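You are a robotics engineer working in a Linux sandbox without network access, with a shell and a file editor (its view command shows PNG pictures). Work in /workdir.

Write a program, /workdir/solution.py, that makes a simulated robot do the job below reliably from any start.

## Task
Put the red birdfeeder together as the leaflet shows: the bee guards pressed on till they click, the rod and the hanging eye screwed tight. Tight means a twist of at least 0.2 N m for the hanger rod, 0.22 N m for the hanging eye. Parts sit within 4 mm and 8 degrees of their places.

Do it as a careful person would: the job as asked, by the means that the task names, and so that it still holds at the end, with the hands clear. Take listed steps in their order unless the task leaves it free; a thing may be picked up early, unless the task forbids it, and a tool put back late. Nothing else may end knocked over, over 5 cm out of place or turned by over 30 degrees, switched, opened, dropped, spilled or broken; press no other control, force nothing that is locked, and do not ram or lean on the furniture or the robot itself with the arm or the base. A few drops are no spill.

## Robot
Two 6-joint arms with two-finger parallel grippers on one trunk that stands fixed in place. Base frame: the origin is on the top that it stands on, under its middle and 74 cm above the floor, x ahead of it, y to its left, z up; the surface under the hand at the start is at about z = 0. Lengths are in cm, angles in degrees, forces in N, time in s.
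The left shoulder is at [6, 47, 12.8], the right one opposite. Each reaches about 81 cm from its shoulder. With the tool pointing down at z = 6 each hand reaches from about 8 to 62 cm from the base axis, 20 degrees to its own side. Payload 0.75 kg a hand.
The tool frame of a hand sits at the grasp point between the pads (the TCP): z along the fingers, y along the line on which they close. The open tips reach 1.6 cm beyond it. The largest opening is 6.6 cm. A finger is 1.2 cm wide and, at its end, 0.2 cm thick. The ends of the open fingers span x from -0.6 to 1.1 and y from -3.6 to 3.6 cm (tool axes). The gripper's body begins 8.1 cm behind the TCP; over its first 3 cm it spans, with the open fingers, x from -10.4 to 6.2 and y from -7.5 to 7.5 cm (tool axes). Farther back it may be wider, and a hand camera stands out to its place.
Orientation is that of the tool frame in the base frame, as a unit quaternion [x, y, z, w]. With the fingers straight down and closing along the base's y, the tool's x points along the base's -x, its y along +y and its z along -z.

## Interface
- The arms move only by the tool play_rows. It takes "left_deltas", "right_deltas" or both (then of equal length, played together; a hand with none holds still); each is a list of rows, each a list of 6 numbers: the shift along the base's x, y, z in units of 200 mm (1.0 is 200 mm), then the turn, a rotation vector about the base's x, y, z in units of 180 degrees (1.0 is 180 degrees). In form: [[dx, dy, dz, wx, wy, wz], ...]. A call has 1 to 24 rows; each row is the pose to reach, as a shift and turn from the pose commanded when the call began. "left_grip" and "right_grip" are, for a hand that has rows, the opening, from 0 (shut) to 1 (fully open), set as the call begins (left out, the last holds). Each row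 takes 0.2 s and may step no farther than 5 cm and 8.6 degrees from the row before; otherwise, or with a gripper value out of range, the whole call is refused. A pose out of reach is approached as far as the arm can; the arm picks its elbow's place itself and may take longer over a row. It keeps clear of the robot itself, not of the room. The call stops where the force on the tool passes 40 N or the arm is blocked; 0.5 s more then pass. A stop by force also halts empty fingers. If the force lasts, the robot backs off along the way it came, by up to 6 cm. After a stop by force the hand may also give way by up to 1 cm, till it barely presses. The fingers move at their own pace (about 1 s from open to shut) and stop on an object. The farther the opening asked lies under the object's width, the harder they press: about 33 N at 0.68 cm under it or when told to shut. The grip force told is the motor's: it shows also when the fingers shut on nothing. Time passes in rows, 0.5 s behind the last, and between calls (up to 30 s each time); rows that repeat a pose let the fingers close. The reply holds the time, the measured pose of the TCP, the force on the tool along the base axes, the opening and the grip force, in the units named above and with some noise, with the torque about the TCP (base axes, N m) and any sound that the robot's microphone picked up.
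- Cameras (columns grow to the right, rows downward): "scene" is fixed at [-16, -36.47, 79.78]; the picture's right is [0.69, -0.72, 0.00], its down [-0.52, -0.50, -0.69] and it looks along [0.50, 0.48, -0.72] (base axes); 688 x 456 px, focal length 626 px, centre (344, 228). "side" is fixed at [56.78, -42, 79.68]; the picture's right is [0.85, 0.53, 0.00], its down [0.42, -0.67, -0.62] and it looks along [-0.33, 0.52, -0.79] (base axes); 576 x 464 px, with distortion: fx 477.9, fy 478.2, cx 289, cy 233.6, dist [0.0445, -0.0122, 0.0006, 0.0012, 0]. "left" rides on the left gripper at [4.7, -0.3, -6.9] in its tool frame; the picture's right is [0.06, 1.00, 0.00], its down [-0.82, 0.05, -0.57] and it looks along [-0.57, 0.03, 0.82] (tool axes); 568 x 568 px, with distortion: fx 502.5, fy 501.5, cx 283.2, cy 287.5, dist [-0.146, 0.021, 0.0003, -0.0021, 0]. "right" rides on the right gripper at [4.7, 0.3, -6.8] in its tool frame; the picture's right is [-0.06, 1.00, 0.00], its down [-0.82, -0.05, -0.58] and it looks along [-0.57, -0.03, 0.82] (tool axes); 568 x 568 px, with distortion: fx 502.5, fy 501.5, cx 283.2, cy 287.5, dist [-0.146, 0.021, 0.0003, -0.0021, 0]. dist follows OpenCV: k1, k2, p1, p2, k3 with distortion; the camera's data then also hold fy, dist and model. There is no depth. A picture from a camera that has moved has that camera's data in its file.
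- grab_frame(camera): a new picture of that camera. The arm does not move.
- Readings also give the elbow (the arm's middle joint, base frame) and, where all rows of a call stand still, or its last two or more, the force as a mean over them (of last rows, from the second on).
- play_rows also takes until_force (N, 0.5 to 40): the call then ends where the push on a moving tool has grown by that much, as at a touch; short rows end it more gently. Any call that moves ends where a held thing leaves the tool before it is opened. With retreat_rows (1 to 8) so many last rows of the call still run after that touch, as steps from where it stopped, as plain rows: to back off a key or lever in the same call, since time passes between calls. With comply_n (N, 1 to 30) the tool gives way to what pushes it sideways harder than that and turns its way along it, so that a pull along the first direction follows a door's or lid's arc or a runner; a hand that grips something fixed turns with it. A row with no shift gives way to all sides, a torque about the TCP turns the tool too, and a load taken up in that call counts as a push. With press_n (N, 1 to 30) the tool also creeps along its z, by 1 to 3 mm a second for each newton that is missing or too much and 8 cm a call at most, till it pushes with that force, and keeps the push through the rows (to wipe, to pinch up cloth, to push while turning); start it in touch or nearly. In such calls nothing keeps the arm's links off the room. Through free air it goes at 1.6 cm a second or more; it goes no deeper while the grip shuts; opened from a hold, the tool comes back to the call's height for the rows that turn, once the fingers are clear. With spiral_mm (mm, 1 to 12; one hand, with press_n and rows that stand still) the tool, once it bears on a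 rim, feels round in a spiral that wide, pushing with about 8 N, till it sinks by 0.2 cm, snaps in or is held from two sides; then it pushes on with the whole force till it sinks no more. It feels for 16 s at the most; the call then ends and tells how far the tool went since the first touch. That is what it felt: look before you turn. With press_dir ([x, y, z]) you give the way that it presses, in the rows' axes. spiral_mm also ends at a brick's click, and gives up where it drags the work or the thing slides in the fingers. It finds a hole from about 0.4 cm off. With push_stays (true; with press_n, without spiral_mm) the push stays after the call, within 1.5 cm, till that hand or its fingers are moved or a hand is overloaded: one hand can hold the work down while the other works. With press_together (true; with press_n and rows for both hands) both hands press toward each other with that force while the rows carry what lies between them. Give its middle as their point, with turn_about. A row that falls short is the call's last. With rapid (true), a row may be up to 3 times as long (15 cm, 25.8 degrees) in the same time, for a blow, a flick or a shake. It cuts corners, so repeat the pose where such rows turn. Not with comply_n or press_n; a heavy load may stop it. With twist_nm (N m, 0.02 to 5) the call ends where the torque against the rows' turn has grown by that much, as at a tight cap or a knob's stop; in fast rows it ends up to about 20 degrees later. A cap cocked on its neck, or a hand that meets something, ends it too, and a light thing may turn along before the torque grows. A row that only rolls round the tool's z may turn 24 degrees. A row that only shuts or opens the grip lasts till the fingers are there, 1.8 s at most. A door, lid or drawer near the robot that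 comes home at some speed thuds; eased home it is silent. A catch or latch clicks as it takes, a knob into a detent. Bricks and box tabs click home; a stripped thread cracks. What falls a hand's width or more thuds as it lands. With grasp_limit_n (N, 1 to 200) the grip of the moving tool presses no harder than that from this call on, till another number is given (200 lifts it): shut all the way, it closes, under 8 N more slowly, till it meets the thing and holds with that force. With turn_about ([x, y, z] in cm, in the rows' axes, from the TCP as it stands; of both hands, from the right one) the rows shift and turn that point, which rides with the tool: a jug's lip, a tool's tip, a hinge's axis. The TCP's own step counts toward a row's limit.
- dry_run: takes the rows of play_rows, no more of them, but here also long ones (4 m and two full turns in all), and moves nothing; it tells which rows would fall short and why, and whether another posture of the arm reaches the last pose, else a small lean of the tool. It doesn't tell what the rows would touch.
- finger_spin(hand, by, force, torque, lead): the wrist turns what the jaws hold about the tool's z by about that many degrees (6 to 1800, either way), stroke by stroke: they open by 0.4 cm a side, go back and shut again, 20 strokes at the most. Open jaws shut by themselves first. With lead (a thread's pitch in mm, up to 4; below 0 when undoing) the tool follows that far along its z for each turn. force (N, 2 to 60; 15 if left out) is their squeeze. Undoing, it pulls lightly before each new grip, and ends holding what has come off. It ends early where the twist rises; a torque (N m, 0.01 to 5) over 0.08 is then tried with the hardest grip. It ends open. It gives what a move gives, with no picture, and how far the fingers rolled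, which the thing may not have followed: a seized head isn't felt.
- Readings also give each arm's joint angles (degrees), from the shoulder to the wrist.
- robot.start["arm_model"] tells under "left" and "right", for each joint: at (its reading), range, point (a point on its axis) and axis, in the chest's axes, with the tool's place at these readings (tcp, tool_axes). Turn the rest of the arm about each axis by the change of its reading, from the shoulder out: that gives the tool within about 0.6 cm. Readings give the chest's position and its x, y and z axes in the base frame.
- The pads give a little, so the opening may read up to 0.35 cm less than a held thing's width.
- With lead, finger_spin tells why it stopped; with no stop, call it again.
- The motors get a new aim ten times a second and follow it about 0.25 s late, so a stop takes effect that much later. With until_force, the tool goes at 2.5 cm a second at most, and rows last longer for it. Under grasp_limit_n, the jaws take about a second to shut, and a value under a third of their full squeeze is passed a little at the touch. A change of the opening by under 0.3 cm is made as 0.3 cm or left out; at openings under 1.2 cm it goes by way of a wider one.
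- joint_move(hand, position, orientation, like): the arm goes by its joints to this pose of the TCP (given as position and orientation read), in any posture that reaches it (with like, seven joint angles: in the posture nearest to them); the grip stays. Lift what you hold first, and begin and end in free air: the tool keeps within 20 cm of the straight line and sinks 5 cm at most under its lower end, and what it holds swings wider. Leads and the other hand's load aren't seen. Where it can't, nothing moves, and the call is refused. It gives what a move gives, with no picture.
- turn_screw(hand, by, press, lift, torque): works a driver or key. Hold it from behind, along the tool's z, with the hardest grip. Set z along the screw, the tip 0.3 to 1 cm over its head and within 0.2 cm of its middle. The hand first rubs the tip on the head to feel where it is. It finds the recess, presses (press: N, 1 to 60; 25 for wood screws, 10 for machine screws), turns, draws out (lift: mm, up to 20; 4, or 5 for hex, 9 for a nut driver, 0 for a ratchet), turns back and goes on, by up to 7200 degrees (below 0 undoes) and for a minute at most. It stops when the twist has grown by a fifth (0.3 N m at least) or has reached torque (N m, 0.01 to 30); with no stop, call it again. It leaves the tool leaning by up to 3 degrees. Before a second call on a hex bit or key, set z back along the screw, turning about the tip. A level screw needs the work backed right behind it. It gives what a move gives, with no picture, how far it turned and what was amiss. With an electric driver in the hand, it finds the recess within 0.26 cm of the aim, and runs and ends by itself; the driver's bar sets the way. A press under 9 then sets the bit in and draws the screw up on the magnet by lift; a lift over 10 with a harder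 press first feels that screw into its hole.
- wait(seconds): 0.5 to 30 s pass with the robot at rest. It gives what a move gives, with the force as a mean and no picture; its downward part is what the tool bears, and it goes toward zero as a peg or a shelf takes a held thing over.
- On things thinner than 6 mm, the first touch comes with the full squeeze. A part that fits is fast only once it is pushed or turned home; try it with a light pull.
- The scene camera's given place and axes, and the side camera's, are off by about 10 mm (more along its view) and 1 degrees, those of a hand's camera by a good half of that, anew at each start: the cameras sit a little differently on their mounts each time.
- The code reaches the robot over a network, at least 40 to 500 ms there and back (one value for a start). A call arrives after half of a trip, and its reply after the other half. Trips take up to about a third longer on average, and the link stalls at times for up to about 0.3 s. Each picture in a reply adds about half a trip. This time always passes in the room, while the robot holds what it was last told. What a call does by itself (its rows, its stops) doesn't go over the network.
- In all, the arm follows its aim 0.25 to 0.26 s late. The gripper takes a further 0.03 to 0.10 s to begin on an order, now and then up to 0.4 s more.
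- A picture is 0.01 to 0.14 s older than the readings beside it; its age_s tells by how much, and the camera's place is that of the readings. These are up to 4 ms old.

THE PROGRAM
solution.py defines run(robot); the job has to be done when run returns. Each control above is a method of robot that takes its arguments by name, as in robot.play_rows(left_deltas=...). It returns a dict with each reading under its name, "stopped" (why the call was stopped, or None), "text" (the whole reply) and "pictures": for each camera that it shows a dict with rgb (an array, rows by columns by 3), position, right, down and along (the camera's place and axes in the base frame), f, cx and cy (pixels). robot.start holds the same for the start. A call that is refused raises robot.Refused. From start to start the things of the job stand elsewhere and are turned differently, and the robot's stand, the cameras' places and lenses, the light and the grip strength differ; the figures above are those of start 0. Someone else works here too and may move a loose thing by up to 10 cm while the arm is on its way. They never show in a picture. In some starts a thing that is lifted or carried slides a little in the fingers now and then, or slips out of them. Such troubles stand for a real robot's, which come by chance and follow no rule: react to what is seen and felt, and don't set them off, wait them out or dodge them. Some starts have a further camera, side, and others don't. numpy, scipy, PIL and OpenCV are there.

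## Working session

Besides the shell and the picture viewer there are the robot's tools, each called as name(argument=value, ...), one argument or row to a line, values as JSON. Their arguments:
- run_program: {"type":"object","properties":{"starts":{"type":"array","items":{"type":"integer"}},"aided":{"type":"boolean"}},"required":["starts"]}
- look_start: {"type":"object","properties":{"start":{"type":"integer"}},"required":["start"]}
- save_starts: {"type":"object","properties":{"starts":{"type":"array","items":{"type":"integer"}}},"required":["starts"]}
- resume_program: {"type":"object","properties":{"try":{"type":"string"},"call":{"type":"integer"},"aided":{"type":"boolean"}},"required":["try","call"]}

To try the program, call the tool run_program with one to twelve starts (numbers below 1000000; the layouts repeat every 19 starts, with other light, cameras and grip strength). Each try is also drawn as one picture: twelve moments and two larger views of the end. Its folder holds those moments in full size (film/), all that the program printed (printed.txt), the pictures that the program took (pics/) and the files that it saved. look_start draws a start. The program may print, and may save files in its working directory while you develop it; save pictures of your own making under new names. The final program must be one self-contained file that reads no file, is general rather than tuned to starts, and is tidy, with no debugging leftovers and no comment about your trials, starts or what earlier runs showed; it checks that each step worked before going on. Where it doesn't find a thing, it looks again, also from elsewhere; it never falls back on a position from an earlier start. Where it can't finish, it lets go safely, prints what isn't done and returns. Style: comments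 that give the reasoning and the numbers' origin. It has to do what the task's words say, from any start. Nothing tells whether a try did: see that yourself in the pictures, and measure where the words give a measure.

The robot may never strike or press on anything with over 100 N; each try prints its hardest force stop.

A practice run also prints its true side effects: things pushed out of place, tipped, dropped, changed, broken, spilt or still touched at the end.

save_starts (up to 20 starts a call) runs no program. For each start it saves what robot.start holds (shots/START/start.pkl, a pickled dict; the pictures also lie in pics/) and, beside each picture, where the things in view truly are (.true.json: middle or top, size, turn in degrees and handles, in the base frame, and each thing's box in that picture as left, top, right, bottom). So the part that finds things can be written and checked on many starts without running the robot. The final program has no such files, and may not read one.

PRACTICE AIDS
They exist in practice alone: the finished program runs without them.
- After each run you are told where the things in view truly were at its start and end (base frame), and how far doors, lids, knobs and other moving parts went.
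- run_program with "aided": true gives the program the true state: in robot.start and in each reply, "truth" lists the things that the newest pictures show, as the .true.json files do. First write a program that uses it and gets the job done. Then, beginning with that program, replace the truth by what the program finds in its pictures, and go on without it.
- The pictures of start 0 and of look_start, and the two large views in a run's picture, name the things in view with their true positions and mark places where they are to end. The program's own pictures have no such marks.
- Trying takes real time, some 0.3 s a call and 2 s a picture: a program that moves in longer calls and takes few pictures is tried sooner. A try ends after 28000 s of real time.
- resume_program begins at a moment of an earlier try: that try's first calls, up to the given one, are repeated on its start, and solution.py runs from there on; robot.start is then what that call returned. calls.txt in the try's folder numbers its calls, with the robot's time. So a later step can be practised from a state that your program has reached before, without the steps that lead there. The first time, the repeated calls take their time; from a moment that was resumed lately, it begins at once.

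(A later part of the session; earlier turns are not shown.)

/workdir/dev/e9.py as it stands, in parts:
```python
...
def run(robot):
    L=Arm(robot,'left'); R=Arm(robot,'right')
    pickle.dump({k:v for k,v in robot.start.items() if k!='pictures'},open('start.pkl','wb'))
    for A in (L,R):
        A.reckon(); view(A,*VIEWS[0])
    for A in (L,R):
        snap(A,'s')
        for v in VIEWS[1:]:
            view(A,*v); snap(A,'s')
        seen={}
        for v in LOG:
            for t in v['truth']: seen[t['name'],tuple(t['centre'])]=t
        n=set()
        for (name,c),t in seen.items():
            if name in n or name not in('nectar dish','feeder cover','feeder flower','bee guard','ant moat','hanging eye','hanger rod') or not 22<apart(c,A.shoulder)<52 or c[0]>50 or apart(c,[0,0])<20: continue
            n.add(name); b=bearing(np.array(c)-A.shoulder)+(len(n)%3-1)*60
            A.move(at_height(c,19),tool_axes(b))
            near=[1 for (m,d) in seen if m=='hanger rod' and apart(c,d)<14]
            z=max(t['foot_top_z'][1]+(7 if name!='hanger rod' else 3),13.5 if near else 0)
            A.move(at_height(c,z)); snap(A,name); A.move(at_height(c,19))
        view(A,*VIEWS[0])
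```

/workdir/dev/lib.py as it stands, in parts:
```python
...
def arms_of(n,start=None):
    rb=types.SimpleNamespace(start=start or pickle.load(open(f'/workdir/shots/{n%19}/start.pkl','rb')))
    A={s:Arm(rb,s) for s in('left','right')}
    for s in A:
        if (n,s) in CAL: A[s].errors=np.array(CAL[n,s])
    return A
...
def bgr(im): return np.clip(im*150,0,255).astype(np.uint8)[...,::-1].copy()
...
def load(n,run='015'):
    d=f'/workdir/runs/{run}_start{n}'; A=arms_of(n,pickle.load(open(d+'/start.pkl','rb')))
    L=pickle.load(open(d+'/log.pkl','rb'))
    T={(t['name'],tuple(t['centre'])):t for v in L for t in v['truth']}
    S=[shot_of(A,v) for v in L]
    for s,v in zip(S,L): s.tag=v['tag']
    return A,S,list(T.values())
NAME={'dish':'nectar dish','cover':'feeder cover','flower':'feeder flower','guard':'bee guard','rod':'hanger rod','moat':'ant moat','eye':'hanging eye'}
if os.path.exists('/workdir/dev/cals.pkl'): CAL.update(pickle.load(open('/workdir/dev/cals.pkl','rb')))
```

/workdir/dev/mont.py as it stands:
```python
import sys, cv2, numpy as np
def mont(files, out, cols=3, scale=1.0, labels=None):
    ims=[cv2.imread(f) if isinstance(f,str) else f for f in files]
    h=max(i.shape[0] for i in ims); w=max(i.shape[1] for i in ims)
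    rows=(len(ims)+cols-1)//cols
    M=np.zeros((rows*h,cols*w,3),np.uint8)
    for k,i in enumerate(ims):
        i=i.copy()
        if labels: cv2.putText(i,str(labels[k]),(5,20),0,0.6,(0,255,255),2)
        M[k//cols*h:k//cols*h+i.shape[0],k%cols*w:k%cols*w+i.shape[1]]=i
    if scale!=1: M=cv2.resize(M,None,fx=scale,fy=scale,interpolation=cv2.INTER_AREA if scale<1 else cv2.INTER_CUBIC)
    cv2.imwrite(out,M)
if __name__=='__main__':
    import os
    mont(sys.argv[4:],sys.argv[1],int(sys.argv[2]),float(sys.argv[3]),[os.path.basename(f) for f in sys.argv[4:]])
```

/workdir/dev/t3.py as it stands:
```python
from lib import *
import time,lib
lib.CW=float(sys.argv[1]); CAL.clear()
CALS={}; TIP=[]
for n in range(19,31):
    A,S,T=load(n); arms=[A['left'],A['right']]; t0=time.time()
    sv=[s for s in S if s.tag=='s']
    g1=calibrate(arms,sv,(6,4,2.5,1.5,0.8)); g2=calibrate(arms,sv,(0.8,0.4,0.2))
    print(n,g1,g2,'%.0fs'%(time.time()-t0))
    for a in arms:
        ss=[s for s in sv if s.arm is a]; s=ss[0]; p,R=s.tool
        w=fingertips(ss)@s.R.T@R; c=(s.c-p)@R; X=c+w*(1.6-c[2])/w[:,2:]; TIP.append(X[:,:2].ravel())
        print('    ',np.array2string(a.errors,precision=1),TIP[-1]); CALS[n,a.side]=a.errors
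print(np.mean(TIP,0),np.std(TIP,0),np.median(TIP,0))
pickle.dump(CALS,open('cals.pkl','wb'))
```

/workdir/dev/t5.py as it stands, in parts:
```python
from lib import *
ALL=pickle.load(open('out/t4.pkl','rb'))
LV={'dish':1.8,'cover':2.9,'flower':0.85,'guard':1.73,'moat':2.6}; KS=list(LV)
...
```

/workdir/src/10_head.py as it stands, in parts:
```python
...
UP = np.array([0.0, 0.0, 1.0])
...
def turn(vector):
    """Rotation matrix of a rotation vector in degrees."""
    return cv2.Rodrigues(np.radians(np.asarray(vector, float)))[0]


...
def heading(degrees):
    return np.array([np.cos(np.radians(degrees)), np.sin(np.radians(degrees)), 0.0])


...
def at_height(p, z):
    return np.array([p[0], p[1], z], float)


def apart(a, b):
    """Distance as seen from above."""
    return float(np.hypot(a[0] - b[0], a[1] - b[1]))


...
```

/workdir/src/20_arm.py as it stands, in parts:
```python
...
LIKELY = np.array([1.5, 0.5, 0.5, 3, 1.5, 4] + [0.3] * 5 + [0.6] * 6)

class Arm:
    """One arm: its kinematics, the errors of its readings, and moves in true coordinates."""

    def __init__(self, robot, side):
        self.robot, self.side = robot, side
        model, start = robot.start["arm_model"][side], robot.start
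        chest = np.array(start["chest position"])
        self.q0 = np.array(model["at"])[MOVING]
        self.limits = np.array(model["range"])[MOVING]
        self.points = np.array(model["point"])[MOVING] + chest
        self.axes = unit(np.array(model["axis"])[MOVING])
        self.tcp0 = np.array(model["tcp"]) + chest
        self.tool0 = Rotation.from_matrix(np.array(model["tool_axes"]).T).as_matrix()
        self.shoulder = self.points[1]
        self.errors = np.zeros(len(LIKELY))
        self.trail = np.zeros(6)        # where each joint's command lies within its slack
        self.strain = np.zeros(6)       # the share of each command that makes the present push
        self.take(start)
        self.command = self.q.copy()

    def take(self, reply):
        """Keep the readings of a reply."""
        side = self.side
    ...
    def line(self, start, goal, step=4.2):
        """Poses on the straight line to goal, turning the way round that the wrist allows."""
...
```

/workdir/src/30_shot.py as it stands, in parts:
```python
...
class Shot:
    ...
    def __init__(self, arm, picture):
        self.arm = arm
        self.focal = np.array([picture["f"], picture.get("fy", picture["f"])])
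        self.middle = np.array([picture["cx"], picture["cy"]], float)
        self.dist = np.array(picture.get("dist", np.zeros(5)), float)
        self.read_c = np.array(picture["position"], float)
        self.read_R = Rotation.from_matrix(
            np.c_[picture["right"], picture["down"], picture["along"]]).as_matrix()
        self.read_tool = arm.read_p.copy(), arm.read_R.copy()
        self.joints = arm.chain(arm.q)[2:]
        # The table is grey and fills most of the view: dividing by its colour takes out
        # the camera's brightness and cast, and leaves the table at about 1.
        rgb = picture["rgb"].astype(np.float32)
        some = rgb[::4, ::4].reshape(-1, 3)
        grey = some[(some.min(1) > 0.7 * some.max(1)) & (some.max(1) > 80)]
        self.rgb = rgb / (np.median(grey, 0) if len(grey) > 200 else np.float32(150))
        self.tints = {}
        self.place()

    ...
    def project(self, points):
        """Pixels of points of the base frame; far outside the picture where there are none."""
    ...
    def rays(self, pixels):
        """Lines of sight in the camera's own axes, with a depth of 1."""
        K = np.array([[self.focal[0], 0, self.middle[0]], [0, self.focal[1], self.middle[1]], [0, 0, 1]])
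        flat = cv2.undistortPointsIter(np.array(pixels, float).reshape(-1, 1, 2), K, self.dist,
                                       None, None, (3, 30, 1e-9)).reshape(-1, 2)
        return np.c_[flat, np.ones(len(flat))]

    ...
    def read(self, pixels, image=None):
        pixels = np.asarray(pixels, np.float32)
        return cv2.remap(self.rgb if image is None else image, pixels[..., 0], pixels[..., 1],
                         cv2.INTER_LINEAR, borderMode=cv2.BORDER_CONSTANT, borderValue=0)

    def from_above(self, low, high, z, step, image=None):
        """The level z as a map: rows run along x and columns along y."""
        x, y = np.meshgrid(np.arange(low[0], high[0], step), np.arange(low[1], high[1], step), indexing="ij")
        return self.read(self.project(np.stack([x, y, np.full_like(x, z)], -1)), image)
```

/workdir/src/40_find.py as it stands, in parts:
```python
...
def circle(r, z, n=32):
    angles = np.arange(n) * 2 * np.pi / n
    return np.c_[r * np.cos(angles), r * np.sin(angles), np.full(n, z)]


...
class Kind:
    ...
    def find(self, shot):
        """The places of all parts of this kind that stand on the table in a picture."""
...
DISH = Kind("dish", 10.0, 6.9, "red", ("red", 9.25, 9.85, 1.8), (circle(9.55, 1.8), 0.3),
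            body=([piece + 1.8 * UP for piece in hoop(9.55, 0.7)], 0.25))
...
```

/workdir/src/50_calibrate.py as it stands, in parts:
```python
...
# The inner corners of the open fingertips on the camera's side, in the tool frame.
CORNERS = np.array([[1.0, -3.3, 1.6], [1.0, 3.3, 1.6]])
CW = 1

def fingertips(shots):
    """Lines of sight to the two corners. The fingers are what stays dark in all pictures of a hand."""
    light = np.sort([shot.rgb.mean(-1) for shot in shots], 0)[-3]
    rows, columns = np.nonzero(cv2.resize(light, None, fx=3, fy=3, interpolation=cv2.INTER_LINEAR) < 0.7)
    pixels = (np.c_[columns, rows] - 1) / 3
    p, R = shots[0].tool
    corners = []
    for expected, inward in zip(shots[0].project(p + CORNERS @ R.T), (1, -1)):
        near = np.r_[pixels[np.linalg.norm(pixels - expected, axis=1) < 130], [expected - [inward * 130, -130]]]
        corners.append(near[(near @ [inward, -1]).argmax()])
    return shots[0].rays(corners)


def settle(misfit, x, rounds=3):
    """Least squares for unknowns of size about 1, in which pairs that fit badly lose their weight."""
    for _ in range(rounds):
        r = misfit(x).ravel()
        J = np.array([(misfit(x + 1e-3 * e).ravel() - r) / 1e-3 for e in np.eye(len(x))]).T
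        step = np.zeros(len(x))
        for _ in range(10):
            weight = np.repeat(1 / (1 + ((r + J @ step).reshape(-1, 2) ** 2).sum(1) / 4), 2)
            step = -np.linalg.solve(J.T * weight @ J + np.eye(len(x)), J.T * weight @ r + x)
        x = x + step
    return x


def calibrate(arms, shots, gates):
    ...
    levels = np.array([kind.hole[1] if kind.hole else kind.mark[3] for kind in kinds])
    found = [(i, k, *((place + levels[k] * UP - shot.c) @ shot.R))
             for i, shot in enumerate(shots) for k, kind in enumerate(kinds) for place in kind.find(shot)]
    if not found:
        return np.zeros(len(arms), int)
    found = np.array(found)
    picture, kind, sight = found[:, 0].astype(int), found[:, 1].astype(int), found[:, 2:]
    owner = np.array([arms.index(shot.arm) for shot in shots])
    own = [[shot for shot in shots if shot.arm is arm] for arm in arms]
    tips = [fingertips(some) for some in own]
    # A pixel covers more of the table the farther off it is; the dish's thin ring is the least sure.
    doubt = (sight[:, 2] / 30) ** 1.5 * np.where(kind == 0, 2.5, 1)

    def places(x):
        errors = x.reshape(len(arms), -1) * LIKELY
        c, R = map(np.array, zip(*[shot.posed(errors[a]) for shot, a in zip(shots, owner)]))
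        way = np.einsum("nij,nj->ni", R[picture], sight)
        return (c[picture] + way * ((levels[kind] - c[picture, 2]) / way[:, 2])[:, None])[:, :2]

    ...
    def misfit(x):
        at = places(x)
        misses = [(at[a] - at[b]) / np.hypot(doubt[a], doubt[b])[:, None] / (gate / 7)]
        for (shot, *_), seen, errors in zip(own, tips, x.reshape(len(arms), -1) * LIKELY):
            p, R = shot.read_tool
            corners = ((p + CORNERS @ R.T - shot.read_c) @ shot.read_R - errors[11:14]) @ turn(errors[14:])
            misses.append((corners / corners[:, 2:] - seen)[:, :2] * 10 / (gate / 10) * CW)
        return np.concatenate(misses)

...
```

View /workdir/dev/out/a.png

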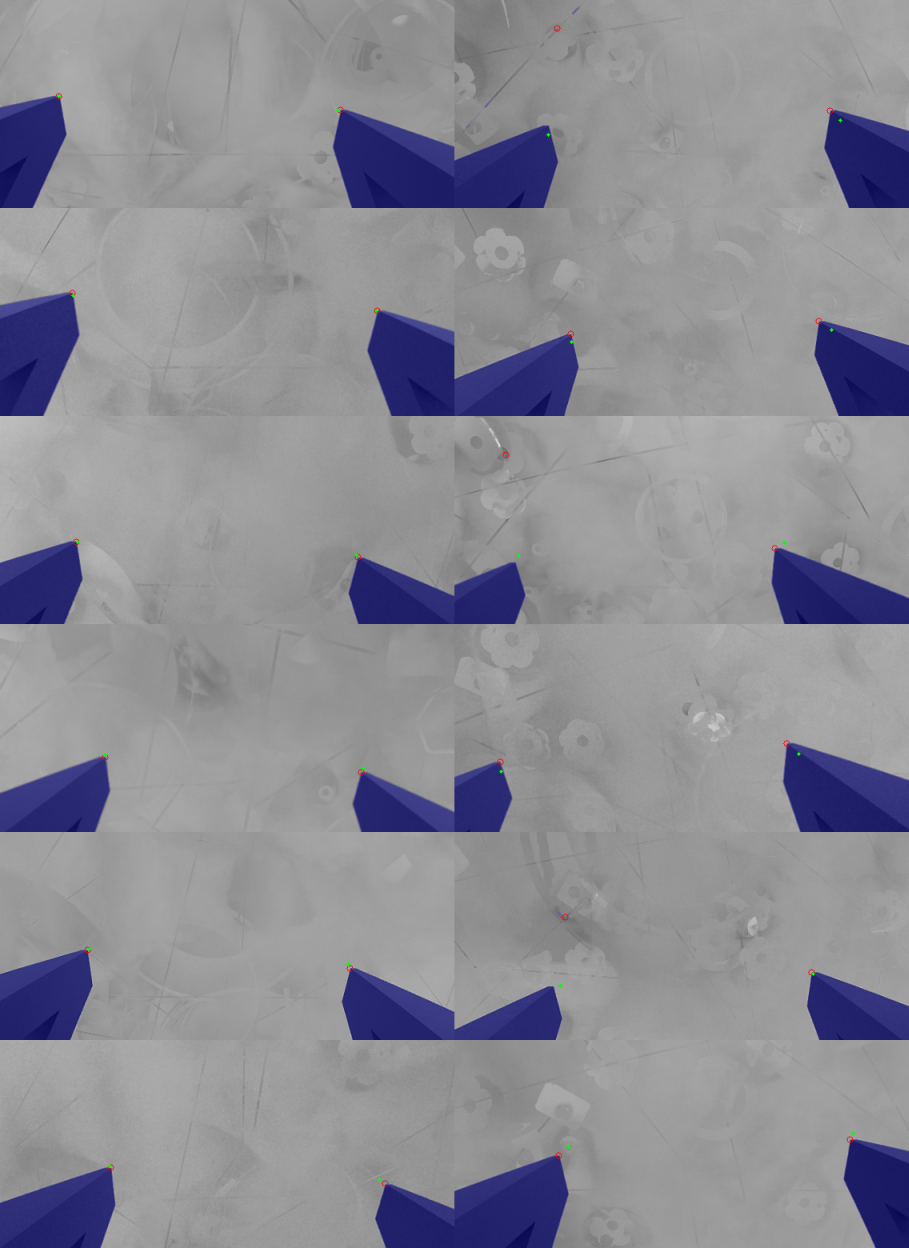

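```bash
cd /workdir && ls runs/015_start19/pics | head -6; cat runs/015_start19/pics/000_left.json | head -c 600; python - <<'E'
s=open('src/20_arm.py').read()
s=s.replace('''        self.take(start)
        self.command = self.q.copy()
''','''        self.take(start)
        self.command = self.q.copy()
        c, R = camera_of(start["pictures"][side])
        self.camera = (c - self.read_p) @ self.read_R, self.read_R.T @ R      # in the tool frame, as read
''')
s=s.replace('''class Arm:''','''def camera_of(picture):
    axes = np.c_[picture["right"], picture["down"], picture["along"]]
    return np.array(picture["position"], float), Rotation.from_matrix(axes).as_matrix()


class Arm:''')
open('src/20_arm.py','w').write(s)
s=open('src/30_shot.py').read()
a=s.index('        self.read_c = '); b=s.index('        self.joints')
s=s[:a]+'''        self.read_c, self.read_R = camera_of(picture)
        # An arm creeps a little after its move, so the picture holds the freshest reading of the tool.
        arm.read_R = self.read_R @ arm.camera[1].T
        arm.read_p = self.read_c - arm.read_R @ arm.camera[0]
        self.read_tool = arm.read_p, arm.read_R
'''+s[b:]
open('src/30_shot.py','w').write(s)
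s=open('src/50_calibrate.py').read()
s=s.replace("CORNERS = np.array([[1.0, -3.3, 1.6], [1.0, 3.3, 1.6]])","CORNERS = np.array([[0.78, -3.37, 1.6], [0.78, 3.37, 1.6]])")
a=s.index('def fingertips'); b=s.index('def settle')
s=s[:a]+'''def fingertips(shots):
    """Lines of sight to the two corners. The fingers are what stays dark in the pictures of a hand."""
    light = np.sort([shot.rgb.mean(-1) for shot in shots], 0)[-2]
    dark = cv2.resize(light, None, fx=3, fy=3, interpolation=cv2.INTER_LINEAR) < 0.7
    labels = cv2.connectedComponents(dark.astype(np.uint8))[1]
    corners = []
    for inward, edge in ((1, labels[:, 15]), (-1, labels[:, -15])):
        rows, columns = np.nonzero(labels == np.bincount(edge[edge > 0], minlength=1).argmax())
        best = (inward * columns - rows).argmax()
        corners.append((np.array([columns[best], rows[best]]) - 1) / 3)
    return shots[0].rays(corners)


'''+s[b:]
s=s.replace('''        for (shot, *_), seen, errors in zip(own, tips, x.reshape(len(arms), -1) * LIKELY):
            p, R = shot.read_tool
            corners = ((p + CORNERS @ R.T - shot.read_c) @ shot.read_R - errors[11:14]) @ turn(errors[14:])
''','''        for arm, seen, errors in zip(arms, tips, x.reshape(len(arms), -1) * LIKELY):
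            corners = ((CORNERS - arm.camera[0]) @ arm.camera[1] - errors[11:14]) @ turn(errors[14:])
''').replace('''    own = [[shot for shot in shots if shot.arm is arm] for arm in arms]
    tips = [fingertips(some) for some in own]
''','''    tips = [fingertips([shot for shot in shots if shot.arm is arm]) for arm in arms]
''')
open('src/50_calibrate.py','w').write(s)
s=open('dev/lib.py').read()
s=s.replace("""A=arms_of(n,pickle.load(open(d+'/start.pkl','rb')))""","""st=pickle.load(open(d+'/start.pkl','rb'))
    import json; st['pictures']={k:json.load(open(f'{d}/pics/000_{k}.json')) for k in('left','right')}; A=arms_of(n,st)""")
open('dev/lib.py','w').write(s)
E
cd dev; sed -i 's/^        print(.    .,np.array2string(a.errors,precision=1),TIP\[-1\]);/        print("    ",TIP[-1],end="");/' t3.py; OMP_NUM_THREADS=1 python t3.py 0
```

```text
000_left.json
000_left.png
000_right.json
000_right.png
000_scene.json
000_scene.png
{"position": [28.38, 12.15, 28.53], "right": [-0.0529, 0.9985, 0.0175], "down": [0.8254, 0.0339, 0.5635], "along": [0.5621, 0.0443, -0.826], "f": 502.5, "cx": 283.2, "cy": 287.5, "fy": 501.5, "dist": [-0.146, 0.021, 0.0003, -0.0021, 0], "model": "radial", "age_s": 0.027}19 [28 38] [29 38] 6s
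     [ 0.86 -3.32  0.9   3.39]     [ 0.93 -3.33  0.92  3.21]20 [14 26] [16 28] 6s
     [ 0.87 -3.3   0.83  3.42]     [ 0.74 -3.27  0.78  3.33]21 [31 25] [32 29] 6s
     [ 0.88 -3.34  0.85  3.36]     [ 0.9  -3.17  0.86  3.45]22 [10 20] [15 23] 6s
     [ 0.92 -3.28  0.81  3.4 ]     [ 0.82 -3.33  0.79  3.34]23 [14 37] [18 42] 5s
     [ 0.79 -3.37  0.79  3.31]     [ 0.92 -3.36  0.93  3.22]24 [25 38] [27 42] 5s
     [ 0.8  -3.41  0.78  3.3 ]     [ 0.9  -3.25  0.89  3.25]25 [13 33] [19 35] 5s
     [ 0.73 -3.34  0.7   3.29]     [ 0.82 -3.32  0.84  3.3 ]26 [13 35] [16 38] 6s
     [ 0.79 -3.38  0.72  3.37]     [ 0.89 -3.26  0.9   3.36]27 [15 31] [19 31] 5s
     [ 0.8  -3.4   0.78  3.27]     [ 0.94 -3.26  0.92  3.3 ]28 [21 27] [25 30] 6s
     [ 0.66 -3.42  0.64  3.32]     [ 0.91 -3.22  0.91  3.37]29 [23 33] [24 35] 5s
     [ 0.73 -3.3   0.67  3.48]     [ 0.79 -3.47  0.8   3.34]30 [25 22] [25 29] 6s
     [ 0.82 -3.29  0.88  3.36]     [ 0.77 -3.33  0.81  3.33][ 0.83 -3.32  0.82  3.34] [0.07 0.07 0.08 0.06] [ 0.82 -3.33  0.82  3.33]
```

```bash
cd /workdir && sed -i 's/CORNERS = np.array(\[\[0.78, -3.37, 1.6\], \[0.78, 3.37, 1.6\]\])/CORNERS = np.array([[0.82, -3.33, 1.6], [0.82, 3.33, 1.6]])/' src/50_calibrate.py && cd dev && OMP_NUM_THREADS=1 python t3.py 1 | tail -1 | cut -c1-250; cat > t7.py <<'E'
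from lib import *
A,S,T=load(23)
ss=[s for s in S if s.arm.side=='left' and s.tag=='s']; s=ss[0]; p,R=s.tool
m=np.sort([s.rgb.mean(-1) for s in ss],0)[-2]<0.7
for sg in(-1,1):
  out=[]
  for v in range(150,560,25):
    row=m[v,:284] if sg<0 else m[v,284:]
    if not row.any(): continue
    u=np.nonzero(row)[0].max() if sg<0 else 284+np.nonzero(row)[0].min()
    w=(s.rays([[u,v]])@s.R.T@R)[0]; c=(s.c-p)@R; X=c+w*(sg*3.33-c[1])/w[1]; out.append(X[[0,2]])
  print(*out)
E
python t7.py; OMP_NUM_THREADS=1 python t4.py | cut -c1-215
```

```text
     [ 0.82 -3.31  0.84  3.35]     [ 0.81 -3.32  0.82  3.32][ 0.83 -3.32  0.82  3.34] [0.03 0.04 0.03 0.05] [ 0.82 -3.33  0.82  3.33]
[0.75 1.61] [0.27 1.63] [-0.21  1.6 ] [-0.33  0.87] [-0.45  0.24] [-0.56 -0.33] [-0.66 -0.85] [-0.74 -1.33] [-0.83 -1.76] [-0.89 -2.18] [-0.97 -2.55] [-1.03 -2.9 ]
[0.68 1.61] [0.2  1.58] [-0.2   1.37] [-0.34  0.72] [-0.47  0.12] [-0.58 -0.43] [-0.68 -0.94] [-0.76 -1.41] [-0.86 -1.83] [-0.92 -2.24] [-1.   -2.61] [-1.07 -2.96] [-1.14 -3.28] [-1.2 -3.6] [-1.24 -3.9 ]
19 scale 1.0007 rot 0.16 shift 0.03 0.15 dis 0.06 rad -0.03 cov 0.04 rad -0.02 flo 0.04 rad +0.01 gua 0.04 rad -0.00 rod 0.04 rad +0.02 moa 0.12 rad +0.11 | close 0.05 max 0.16 [ 6.   46.99 12.82] [  6.   -47.01  12
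20 scale 0.9996 rot -0.07 shift -0.07 0.01 dis 0.06 rad -0.01 cov 0.03 rad -0.01 flo 0.04 rad +0.00 gua 0.04 rad +0.02 rod 0.08 rad +0.07 moa 0.15 rad -0.04 | close 0.08 max 0.15 [ 6.   47.   12.81] [  6.   -47.    
21 scale 1.0000 rot -0.18 shift -0.55 -0.22 dis 0.06 rad -0.01 cov 0.02 rad -0.00 flo 0.03 rad -0.01 gua 0.04 rad -0.00 rod 0.09 rad +0.08 moa 0.05 rad -0.03 | close 0.05 max 0.09 [ 5.99 47.01 12.8 ] [  5.99 -46.99 
22 scale 0.9987 rot 0.42 shift 0.05 0.34 dis 0.04 rad +0.01 cov 0.05 rad -0.02 flo 0.04 rad -0.02 gua 0.05 rad -0.02 rod 0.05 rad +0.04 moa 0.14 rad +0.14 | close 0.06 max 0.10 [ 6.   46.99 12.81] [  6.   -47.01  12
23 scale 0.9995 rot 0.68 shift -0.23 0.19 dis 0.07 rad -0.01 cov 0.06 rad +0.03 flo 0.04 rad -0.01 gua 0.04 rad +0.01 rod 0.07 rad +0.02 moa 0.02 rad -0.01 | close 0.05 max 0.19 [ 6.01 47.01 12.79] [  6.01 -46.99  1
24 scale 0.9998 rot 0.04 shift -0.58 -0.03 dis 0.07 rad +0.01 flo 0.03 rad -0.00 gua 0.04 rad +0.01 rod 0.13 rad +0.04 moa 0.06 rad +0.04 | close 0.04 max 0.22 [ 6.01 46.97 12.8 ] [  6.01 -47.03  12.8 ]
25 scale 0.9982 rot 0.34 shift -0.06 0.37 dis 0.04 rad -0.01 cov 0.03 rad -0.00 flo 0.03 rad -0.00 gua 0.04 rad +0.00 rod 0.02 rad +0.02 moa 0.06 rad +0.03 | close 0.06 max 0.10 [ 6.   47.01 12.79] [  6.   -46.99  1
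26 scale 1.0007 rot 0.40 shift 0.05 0.05 dis 0.08 rad +0.03 flo 0.07 rad +0.03 gua 0.04 rad +0.02 rod 0.09 rad +0.08 moa 0.03 rad +0.02 | close 0.05 max 0.16 [ 6.   46.99 12.81] [  6.   -47.01  12.81]
27 scale 1.0007 rot -0.17 shift -0.25 -0.02 dis 0.05 rad +0.01 cov 0.10 rad -0.05 flo 0.02 rad -0.00 gua 0.03 rad +0.00 rod 0.06 rad -0.06 moa 0.08 rad +0.03 | close 0.05 max 0.12 [ 6.01 47.   12.79] [  6.01 -47.   
28 scale 0.9998 rot -0.12 shift 0.13 0.04 dis 0.07 rad -0.01 flo 0.04 rad -0.00 gua 0.03 rad +0.00 rod 0.11 rad +0.09 moa 0.05 rad +0.04 | close 0.07 max 0.15 [ 5.98 47.   12.79] [  5.98 -47.    12.79]
29 scale 0.9993 rot -0.04 shift 0.26 0.01 dis 0.06 rad +0.01 cov 0.08 rad -0.02 flo 0.04 rad -0.01 gua 0.04 rad -0.01 rod 0.06 rad +0.05 moa 0.04 rad +0.02 | close 0.07 max 0.09 [ 6.01 46.99 12.81] [  6.01 -47.01  1
30 scale 0.9996 rot -0.30 shift -0.14 -0.19 dis 0.06 rad -0.00 cov 0.02 rad +0.00 flo 0.05 rad -0.01 gua 0.06 rad -0.03 rod 0.07 rad +0.03 moa 0.09 rad -0.08 | close 0.07 max 0.12 [ 5.99 47.01 12.8 ] [  5.99 -46.99 
```

```bash
cd /workdir
cd dev && cat > t8.py <<'E'
from lib import *
ims=[]
for n in range(19,31):
    A,S,T=load(n)
    t=[t for t in T if t['name']=='hanging eye'][0]; c=np.array(t['centre'])
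    O=pickle.load(open('out/t4.pkl','rb'))[n]; O.sort(key=lambda o:apart(o[3],c)); c=c+at_height(np.mean([o[2]-o[3] for o in O[:8]],0),0)
    best=sorted([s for s in S if (abs(s.project(c)-[284,200])<[170,170]).all()],key=lambda s:np.linalg.norm(s.c-c))[:2]
    for s in best:
        d=heading(t['yaw']-90); e=np.cross(UP,d); k=36
        u,v=np.meshgrid(np.arange(-3.5,3.5,1/k),np.arange(-2.5,2.5,1/k))
        im=bgr(1.3*s.read(s.project(at_height(c,1.25)+u[...,None]*d+v[...,None]*e)))
        for x in range(-3,4): cv2.line(im,(int((x+3.5)*k),0),(int((x+3.5)*k),8),(0,0,255),1)
        cv2.circle(im,(int(3.5*k),int(2.5*k)),2,(0,255,255),-1)
        cv2.putText(im,'%d t%d %s h%.0f'%(n,t['tilt'],t['foot_top_z'],s.c[2]),(2,175),0,0.4,(255,0,0),1); ims.append(im)
mont(ims,'out/a.png',6,1)
E
python t8.py
```

```text
(no output)
```

View /workdir/dev/out/a.png

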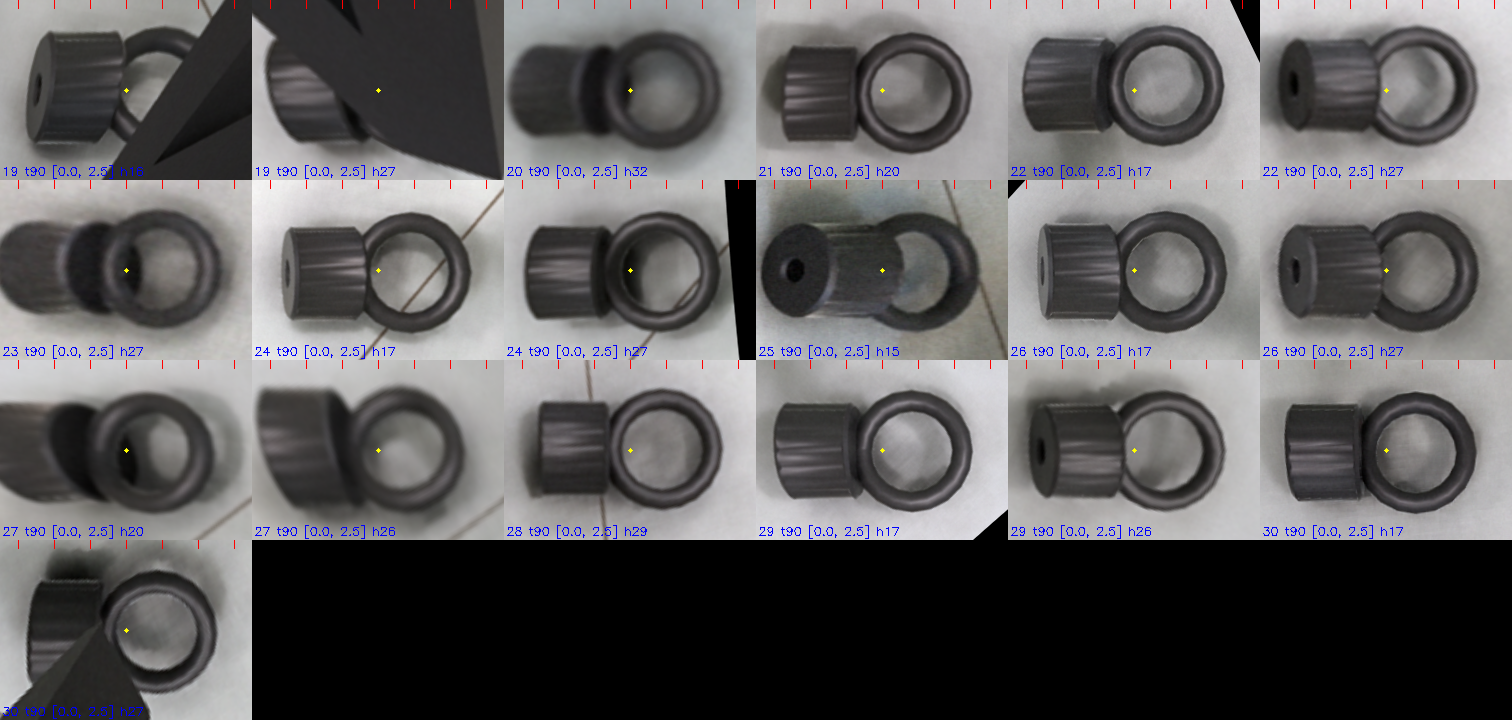

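```bash
cd /workdir/dev
cat > t9.py <<'E'
from lib import *
ims=[]
for n in range(19,31):
    A,S,T=load(n)
    for s in S:
        if s.tag=='feeder cover':
            P=COVER.find(s)
            if P: ims.append(bgr(s.from_above(P[0][:2]-6.5,P[0][:2]+6.5,2.8,0.035)))
L=pickle.load(open('../runs/008_start0/log.pkl','rb')); print([v['tag'] for v in L])
ims=ims[:8]+[cv2.resize(v['pic']['rgb'][...,::-1],(372,372)) for v in L[:8]]
mont(ims,'out/a.png',4,1)
E
python t9.py
```

```text
['heldcover', 'covover', 'covon', 'held', 'over', 'over', 'on', 'placed', 'held', 'over', 'over', 'on', 'placed', 'heldrod', 'over', 'on', 'spun']
```

View /workdir/dev/out/a.png

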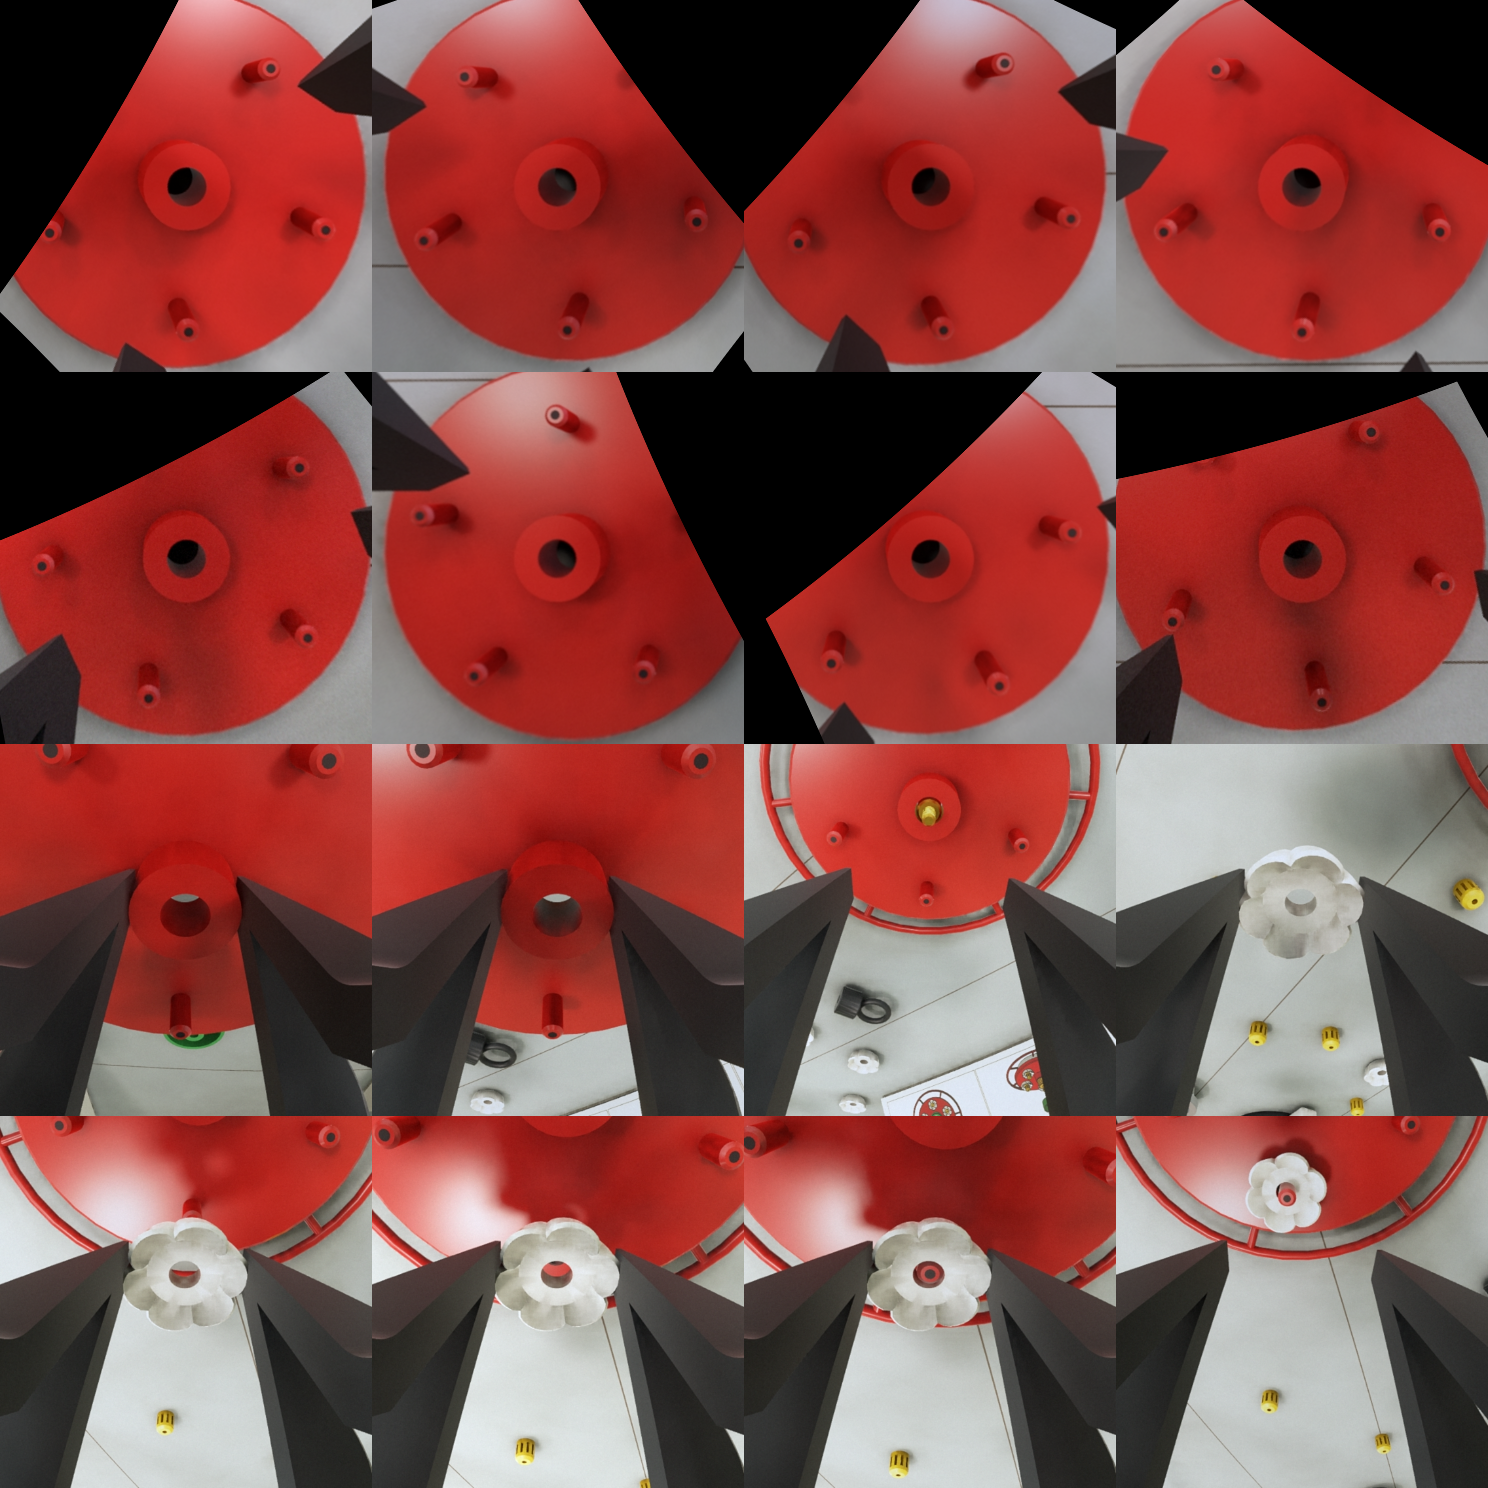

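```bash
cd /workdir
cat dev/e6.py dev/e7.py dev/e8.py; grep -n "twist\|Tz 0\.[2-9]\|Tz -0\.[2-9]" runs/014_start0/log.txt | cut -c1-330 | head -14
```

```text
def both(o):
    a=tr(o,'hanger rod'); b=tr(o,'nectar dish'); say('REL',wrap(a['yaw']-b['yaw'])); return np.array(b['centre'])
def run(robot):
    L,R=setup(robot)
    o=L.grip(3.0); D=both(o)
    L.command=L.q+[0,-1,-0.5,0,0,0]; L.command[5]=-170; L.reckon()
    L.spin(165)
    for cyc in range(7):
        top=at_height(D,13.6-0.09*cyc); Q=tool_axes(bearing(-L.pose()[1][:,0]))
        L.move(top+[0,0,0.5],Q); L.sink(L.pose()[0][2]-top[2]); L.aim(at_height(D,L.pose()[0][2]),within=0.1,tries=2)
        o=L.grip(0); both(o)
        L.push([0,0,-7])
        o=L.spin(-165,twist_nm=0.12); D=both(o); say('J6',L.q[5],L.torque)
        if o['stopped']: break
        L.push([0,0,0],rows=1)
        L.grip(3.0); L.spin(165)
    snap(L)
def both(o,name='hanger rod',ref='nectar dish'):
    try:
        a=tr(o,name); b=tr(o,ref); say('REL',wrap(a['yaw']-b['yaw'])); return np.array(b['centre'])
    except IndexError: say('unseen'); return None
def seat(L,D,z):
    top=at_height(D,z); Q=tool_axes(bearing(-L.pose()[1][:,0]))
    L.move(top+[0,0,0.8],Q); L.sink(L.pose()[0][2]-top[2]); L.aim(at_height(D,L.pose()[0][2]),within=0.1,tries=2)
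    return L.grip(0)
def take(A,c,z,Q,w,hover=8):
    A.move(at_height(c,hover),Q,opening=w); A.move(at_height(c,z+0.8),Q); A.aim(at_height(c,z),within=0.08,tries=2); A.sink(A.pose()[0][2]-z)
    A.grip(0); p,R=A.pose(); say('held off',(at_height(c,0)-p)@R); 
    return p,R
def run(robot):
    L,R=setup(robot)
    L.command=L.q+[0,-1,-0.5,0,0,0]; L.reckon()
    o=L.grip(3.0); D=both(o)
    o=seat(L,D,13.3); both(o)
    o=L.bear([0,0,-22]); both(o)
    for k in range(5):
        o=L.spin(L.command[5]-10,step=3,twist_nm=0.3); both(o); say('J6',L.q[5],L.command[5],L.torque)
        o=L.play([L.command]*3); say(L.torque)
        if abs(L.torque[2])>0.33: break
    L.push([0,0,0],rows=1); o=L.grip(4.0); D=both(o)
    L.move(L.pose()[0]+[0,0,7]); L.reckon()
    # moat
    M=np.array([51.4,45.4,0]); Q=tool_axes(0)
    L.move(at_height(M,20),Q); p,Rr=take(L,M,3.0,Q,6.6); foot=(M-p)@Rr
    L.move(at_height(M,10),Q); snap(L,'moat held'); L.move(at_height(M,21),Q); Q=tool_axes(-50); L.move(at_height(D,21.5),Q); L.move(at_height(D,20.7),Q); L.sink(0.5)
    L.aim(at_height(D,16.5),foot); o=snap(L,'moat over'); tr(o,'ant moat'); both(o)
    o=L.sink(1.6,until_force=6); tr(o,'ant moat'); snap(L,'moat in')
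    o=L.move(at_height(L.pose()[0],16),Q,step=0.5,until_force=6); tr(o,'ant moat'); both(o)
    o=L.grip(6.6); tr(o,'ant moat'); L.move(at_height(D,21)); L.reckon(); o=snap(L,'moat on'); D=both(o)
    # eye
    e=tr(o,'hanging eye'); a=heading(e['yaw']-90); ring=np.array(e['centre'])+0.85*a
    Q=tool_axes(bearing(a),-32); g=ring-0.9*Q[:,2]
    L.move(at_height([38,12],21),tool_axes(bearing(a))); L.move(at_height(g,10),Q); snap(L,'eye above')
    p,Rr=take(L,g,g[2],Q,5.5,6); foot=(ring-3.45*a-p)@Rr; snap(L,'eye held')
    o=L.move(at_height(g,10),Q); tr(o,'hanging eye')
    S=np.array([44,40,0]); L.move([46,15,12],Q); L.move([46,36,12],tool_axes(-10)); Q=tool_axes(-10,53)
    o=L.move(S+[0,0,3]-Q@foot,Q); tr(o,'hanging eye'); snap(L,'eye up')
    o=L.move(S+[0,0,-0.3]-Q@foot,Q,step=0.5,until_force=5); tr(o,'hanging eye')
    o=L.grip(5.5); tr(o,'hanging eye'); L.move(L.pose()[0]-3*Q[:,2]+[0,0,2]); L.move(S+[0,0,10],tool_axes(-10)); L.reckon(); o=snap(L,'eye stands'); e=tr(o,'hanging eye')
    S=at_height(e['centre'],0); Q=tool_axes(80)
    p,Rr=take(L,S,2.1,Q,5,9); foot=(S-p)@Rr; o=snap(L,'eye gripped'); tr(o,'hanging eye')
    L.move(at_height(S,10),Q); snap(L,'eye lifted'); L.move(at_height(S,21),Q); Q=tool_axes(115); L.move(at_height(D,20.6),Q); L.move(at_height(D,19.8),Q); L.sink(0.5)
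    L.aim(at_height(D,16.5),foot); o=snap(L,'eye over'); both(o,'hanging eye','hanger rod')
    o=L.sink(2,until_force=6); both(o,'hanging eye','hanger rod'); snap(L,'eye in')
    z=L.pose()[0][2]
    for cyc in range(2):
        L.bear([0,0,-10])
        o=L.spin(-170,twist_nm=0.12); D=both(o,'hanging eye','hanger rod'); both(o); say('J6',L.q[5],L.torque)
        if o['stopped']: break
        z=L.pose()[0][2]
        L.push([0,0,0],rows=1)
        L.grip(4.6); L.spin(170); snap(L,'regrip'); seat(L,D,z)
def both(o,name='hanger rod',ref='nectar dish'):
    L=[t for t in o['truth'] if t['name']==name]; M=[t for t in o['truth'] if t['name']==ref]
    if L and M: say('          ->',L[0]['yaw'],L[0]['foot_top_z'],M[0]['yaw'],M[0]['centre'],M[0]['tilt'],'REL',wrap(L[0]['yaw']-M[0]['yaw']),'ff',o['left_finger_force']); return np.array(M[0]['centre'])
def run(robot):
    L,R=setup(robot)
    L.command=L.q+[0,-1,-0.5,0,0,0]; L.reckon()
    o=L.grip(4.0); D=both(o); Q=tool_axes(115)
    L.move(at_height(D,10),Q); L.aim(at_height(D,L.pose()[0][2]),within=0.1,tries=2); snap(L,'10')
    o=L.move(at_height(D,7.7),Q,step=0.4,until_force=6); both(o); snap(L,'low')
    L.move(at_height(D,9.6),Q); L.move(at_height(D,8.9),Q); L.aim(at_height(D,L.pose()[0][2]),within=0.1,tries=2)
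    o=L.grip(0); both(o); snap(L,'grip')
    for f in (6,11,16,22):
        o=L.bear([0,0,-f]); both(o)
        for k in range(3):
            o=L.spin(L.command[5]-15,step=3,twist_nm=0.45); both(o)
    L.push([0,0,0],rows=1); o=L.grip(4.0); D=both(o); snap(L,'end')
17:    271.7 l 6 [27.05 20.8   8.79] tilt [ 0.47 -0.03] yaw 100 F [-0.1 -0.3  4.8] Tz 0.22 w 2.52 {'twist_nm': 0.45}
19:    273.7 l 6 [27.04 20.82  8.78] tilt [ 0.08 -0.22] yaw 85 F [-0.8 -0.5  5.6] Tz 0.21 w 2.52 {'twist_nm': 0.45}
21:    275.7 l 6 [26.97 20.84  8.76] tilt [-0.23 -0.24] yaw 70 F [-1.   1.1  3.7] Tz 0.18 w 2.52 {'twist_nm': 0.45}
26:    281.6 l 6 [26.92 20.83  8.74] tilt [-0.64 -0.23] yaw 55 F [-0.5 -1.1 10.1] Tz 0.29 w 2.52 {'twist_nm': 0.45}
28:    283.6 l 6 [26.88 20.84  8.72] tilt [-0.95 -0.32] yaw 40 F [-1.   1.6 12. ] Tz 0.31 w 2.52 {'twist_nm': 0.45}
30:    285.6 l 6 [27.   21.05  8.73] tilt [-1.05  0.18] yaw 25 F [-0.8  1.6  9. ] Tz 0.31 w 2.52 {'twist_nm': 0.45}
35:    292.4 l 6 [27.11 21.2   8.7 ] tilt [-1.12  0.47] yaw 11 F [-0.6  2.4 18. ] Tz 0.51 w 2.52 {'twist_nm': 0.45}
37:    294.4 l 6 [27.42 21.41  8.7 ] tilt [-1.    0.77] yaw -4 F [ 0.1  3.2 17.1] Tz 0.52 w 2.52 {'twist_nm': 0.45}
39:    296.4 l 6 [27.51 21.45  8.7 ] tilt [-0.72  1.03] yaw -18 F [ 1.2  3.2 15.5] Tz 0.43 w 2.52 {'twist_nm': 0.45}
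41:    298.2 l 5 [27.51 21.45  8.7 ] tilt [-0.71  1.03] yaw -19 F [ 0.3  2.9 19.5] Tz 0.31 w 2.52 
42:    300.0 l 5 [27.51 21.44  8.7 ] tilt [-0.71  1.03] yaw -19 F [ 2.4  1.3 19.8] Tz 0.25 w 2.52 
44:    302.8 l 6 [27.66 21.55  8.71] tilt [-0.58  1.3 ] yaw -34 F [ 2.3  3.5 18.3] Tz 0.50 w 2.55 {'twist_nm': 0.45}
46:    304.7 l 6 [27.93 21.67  8.72] tilt [-0.43  1.45] yaw -48 F [ 3.2  5.7 17.4] Tz 0.52 w 2.55 {'twist_nm': 0.45}
48:    306.7 l 6 [28.11 21.67  8.7 ] tilt [0.06 1.41] yaw -63 F [ 3.8  4.9 16.8] Tz 0.43 w 2.55 {'twist_nm': 0.45}
```

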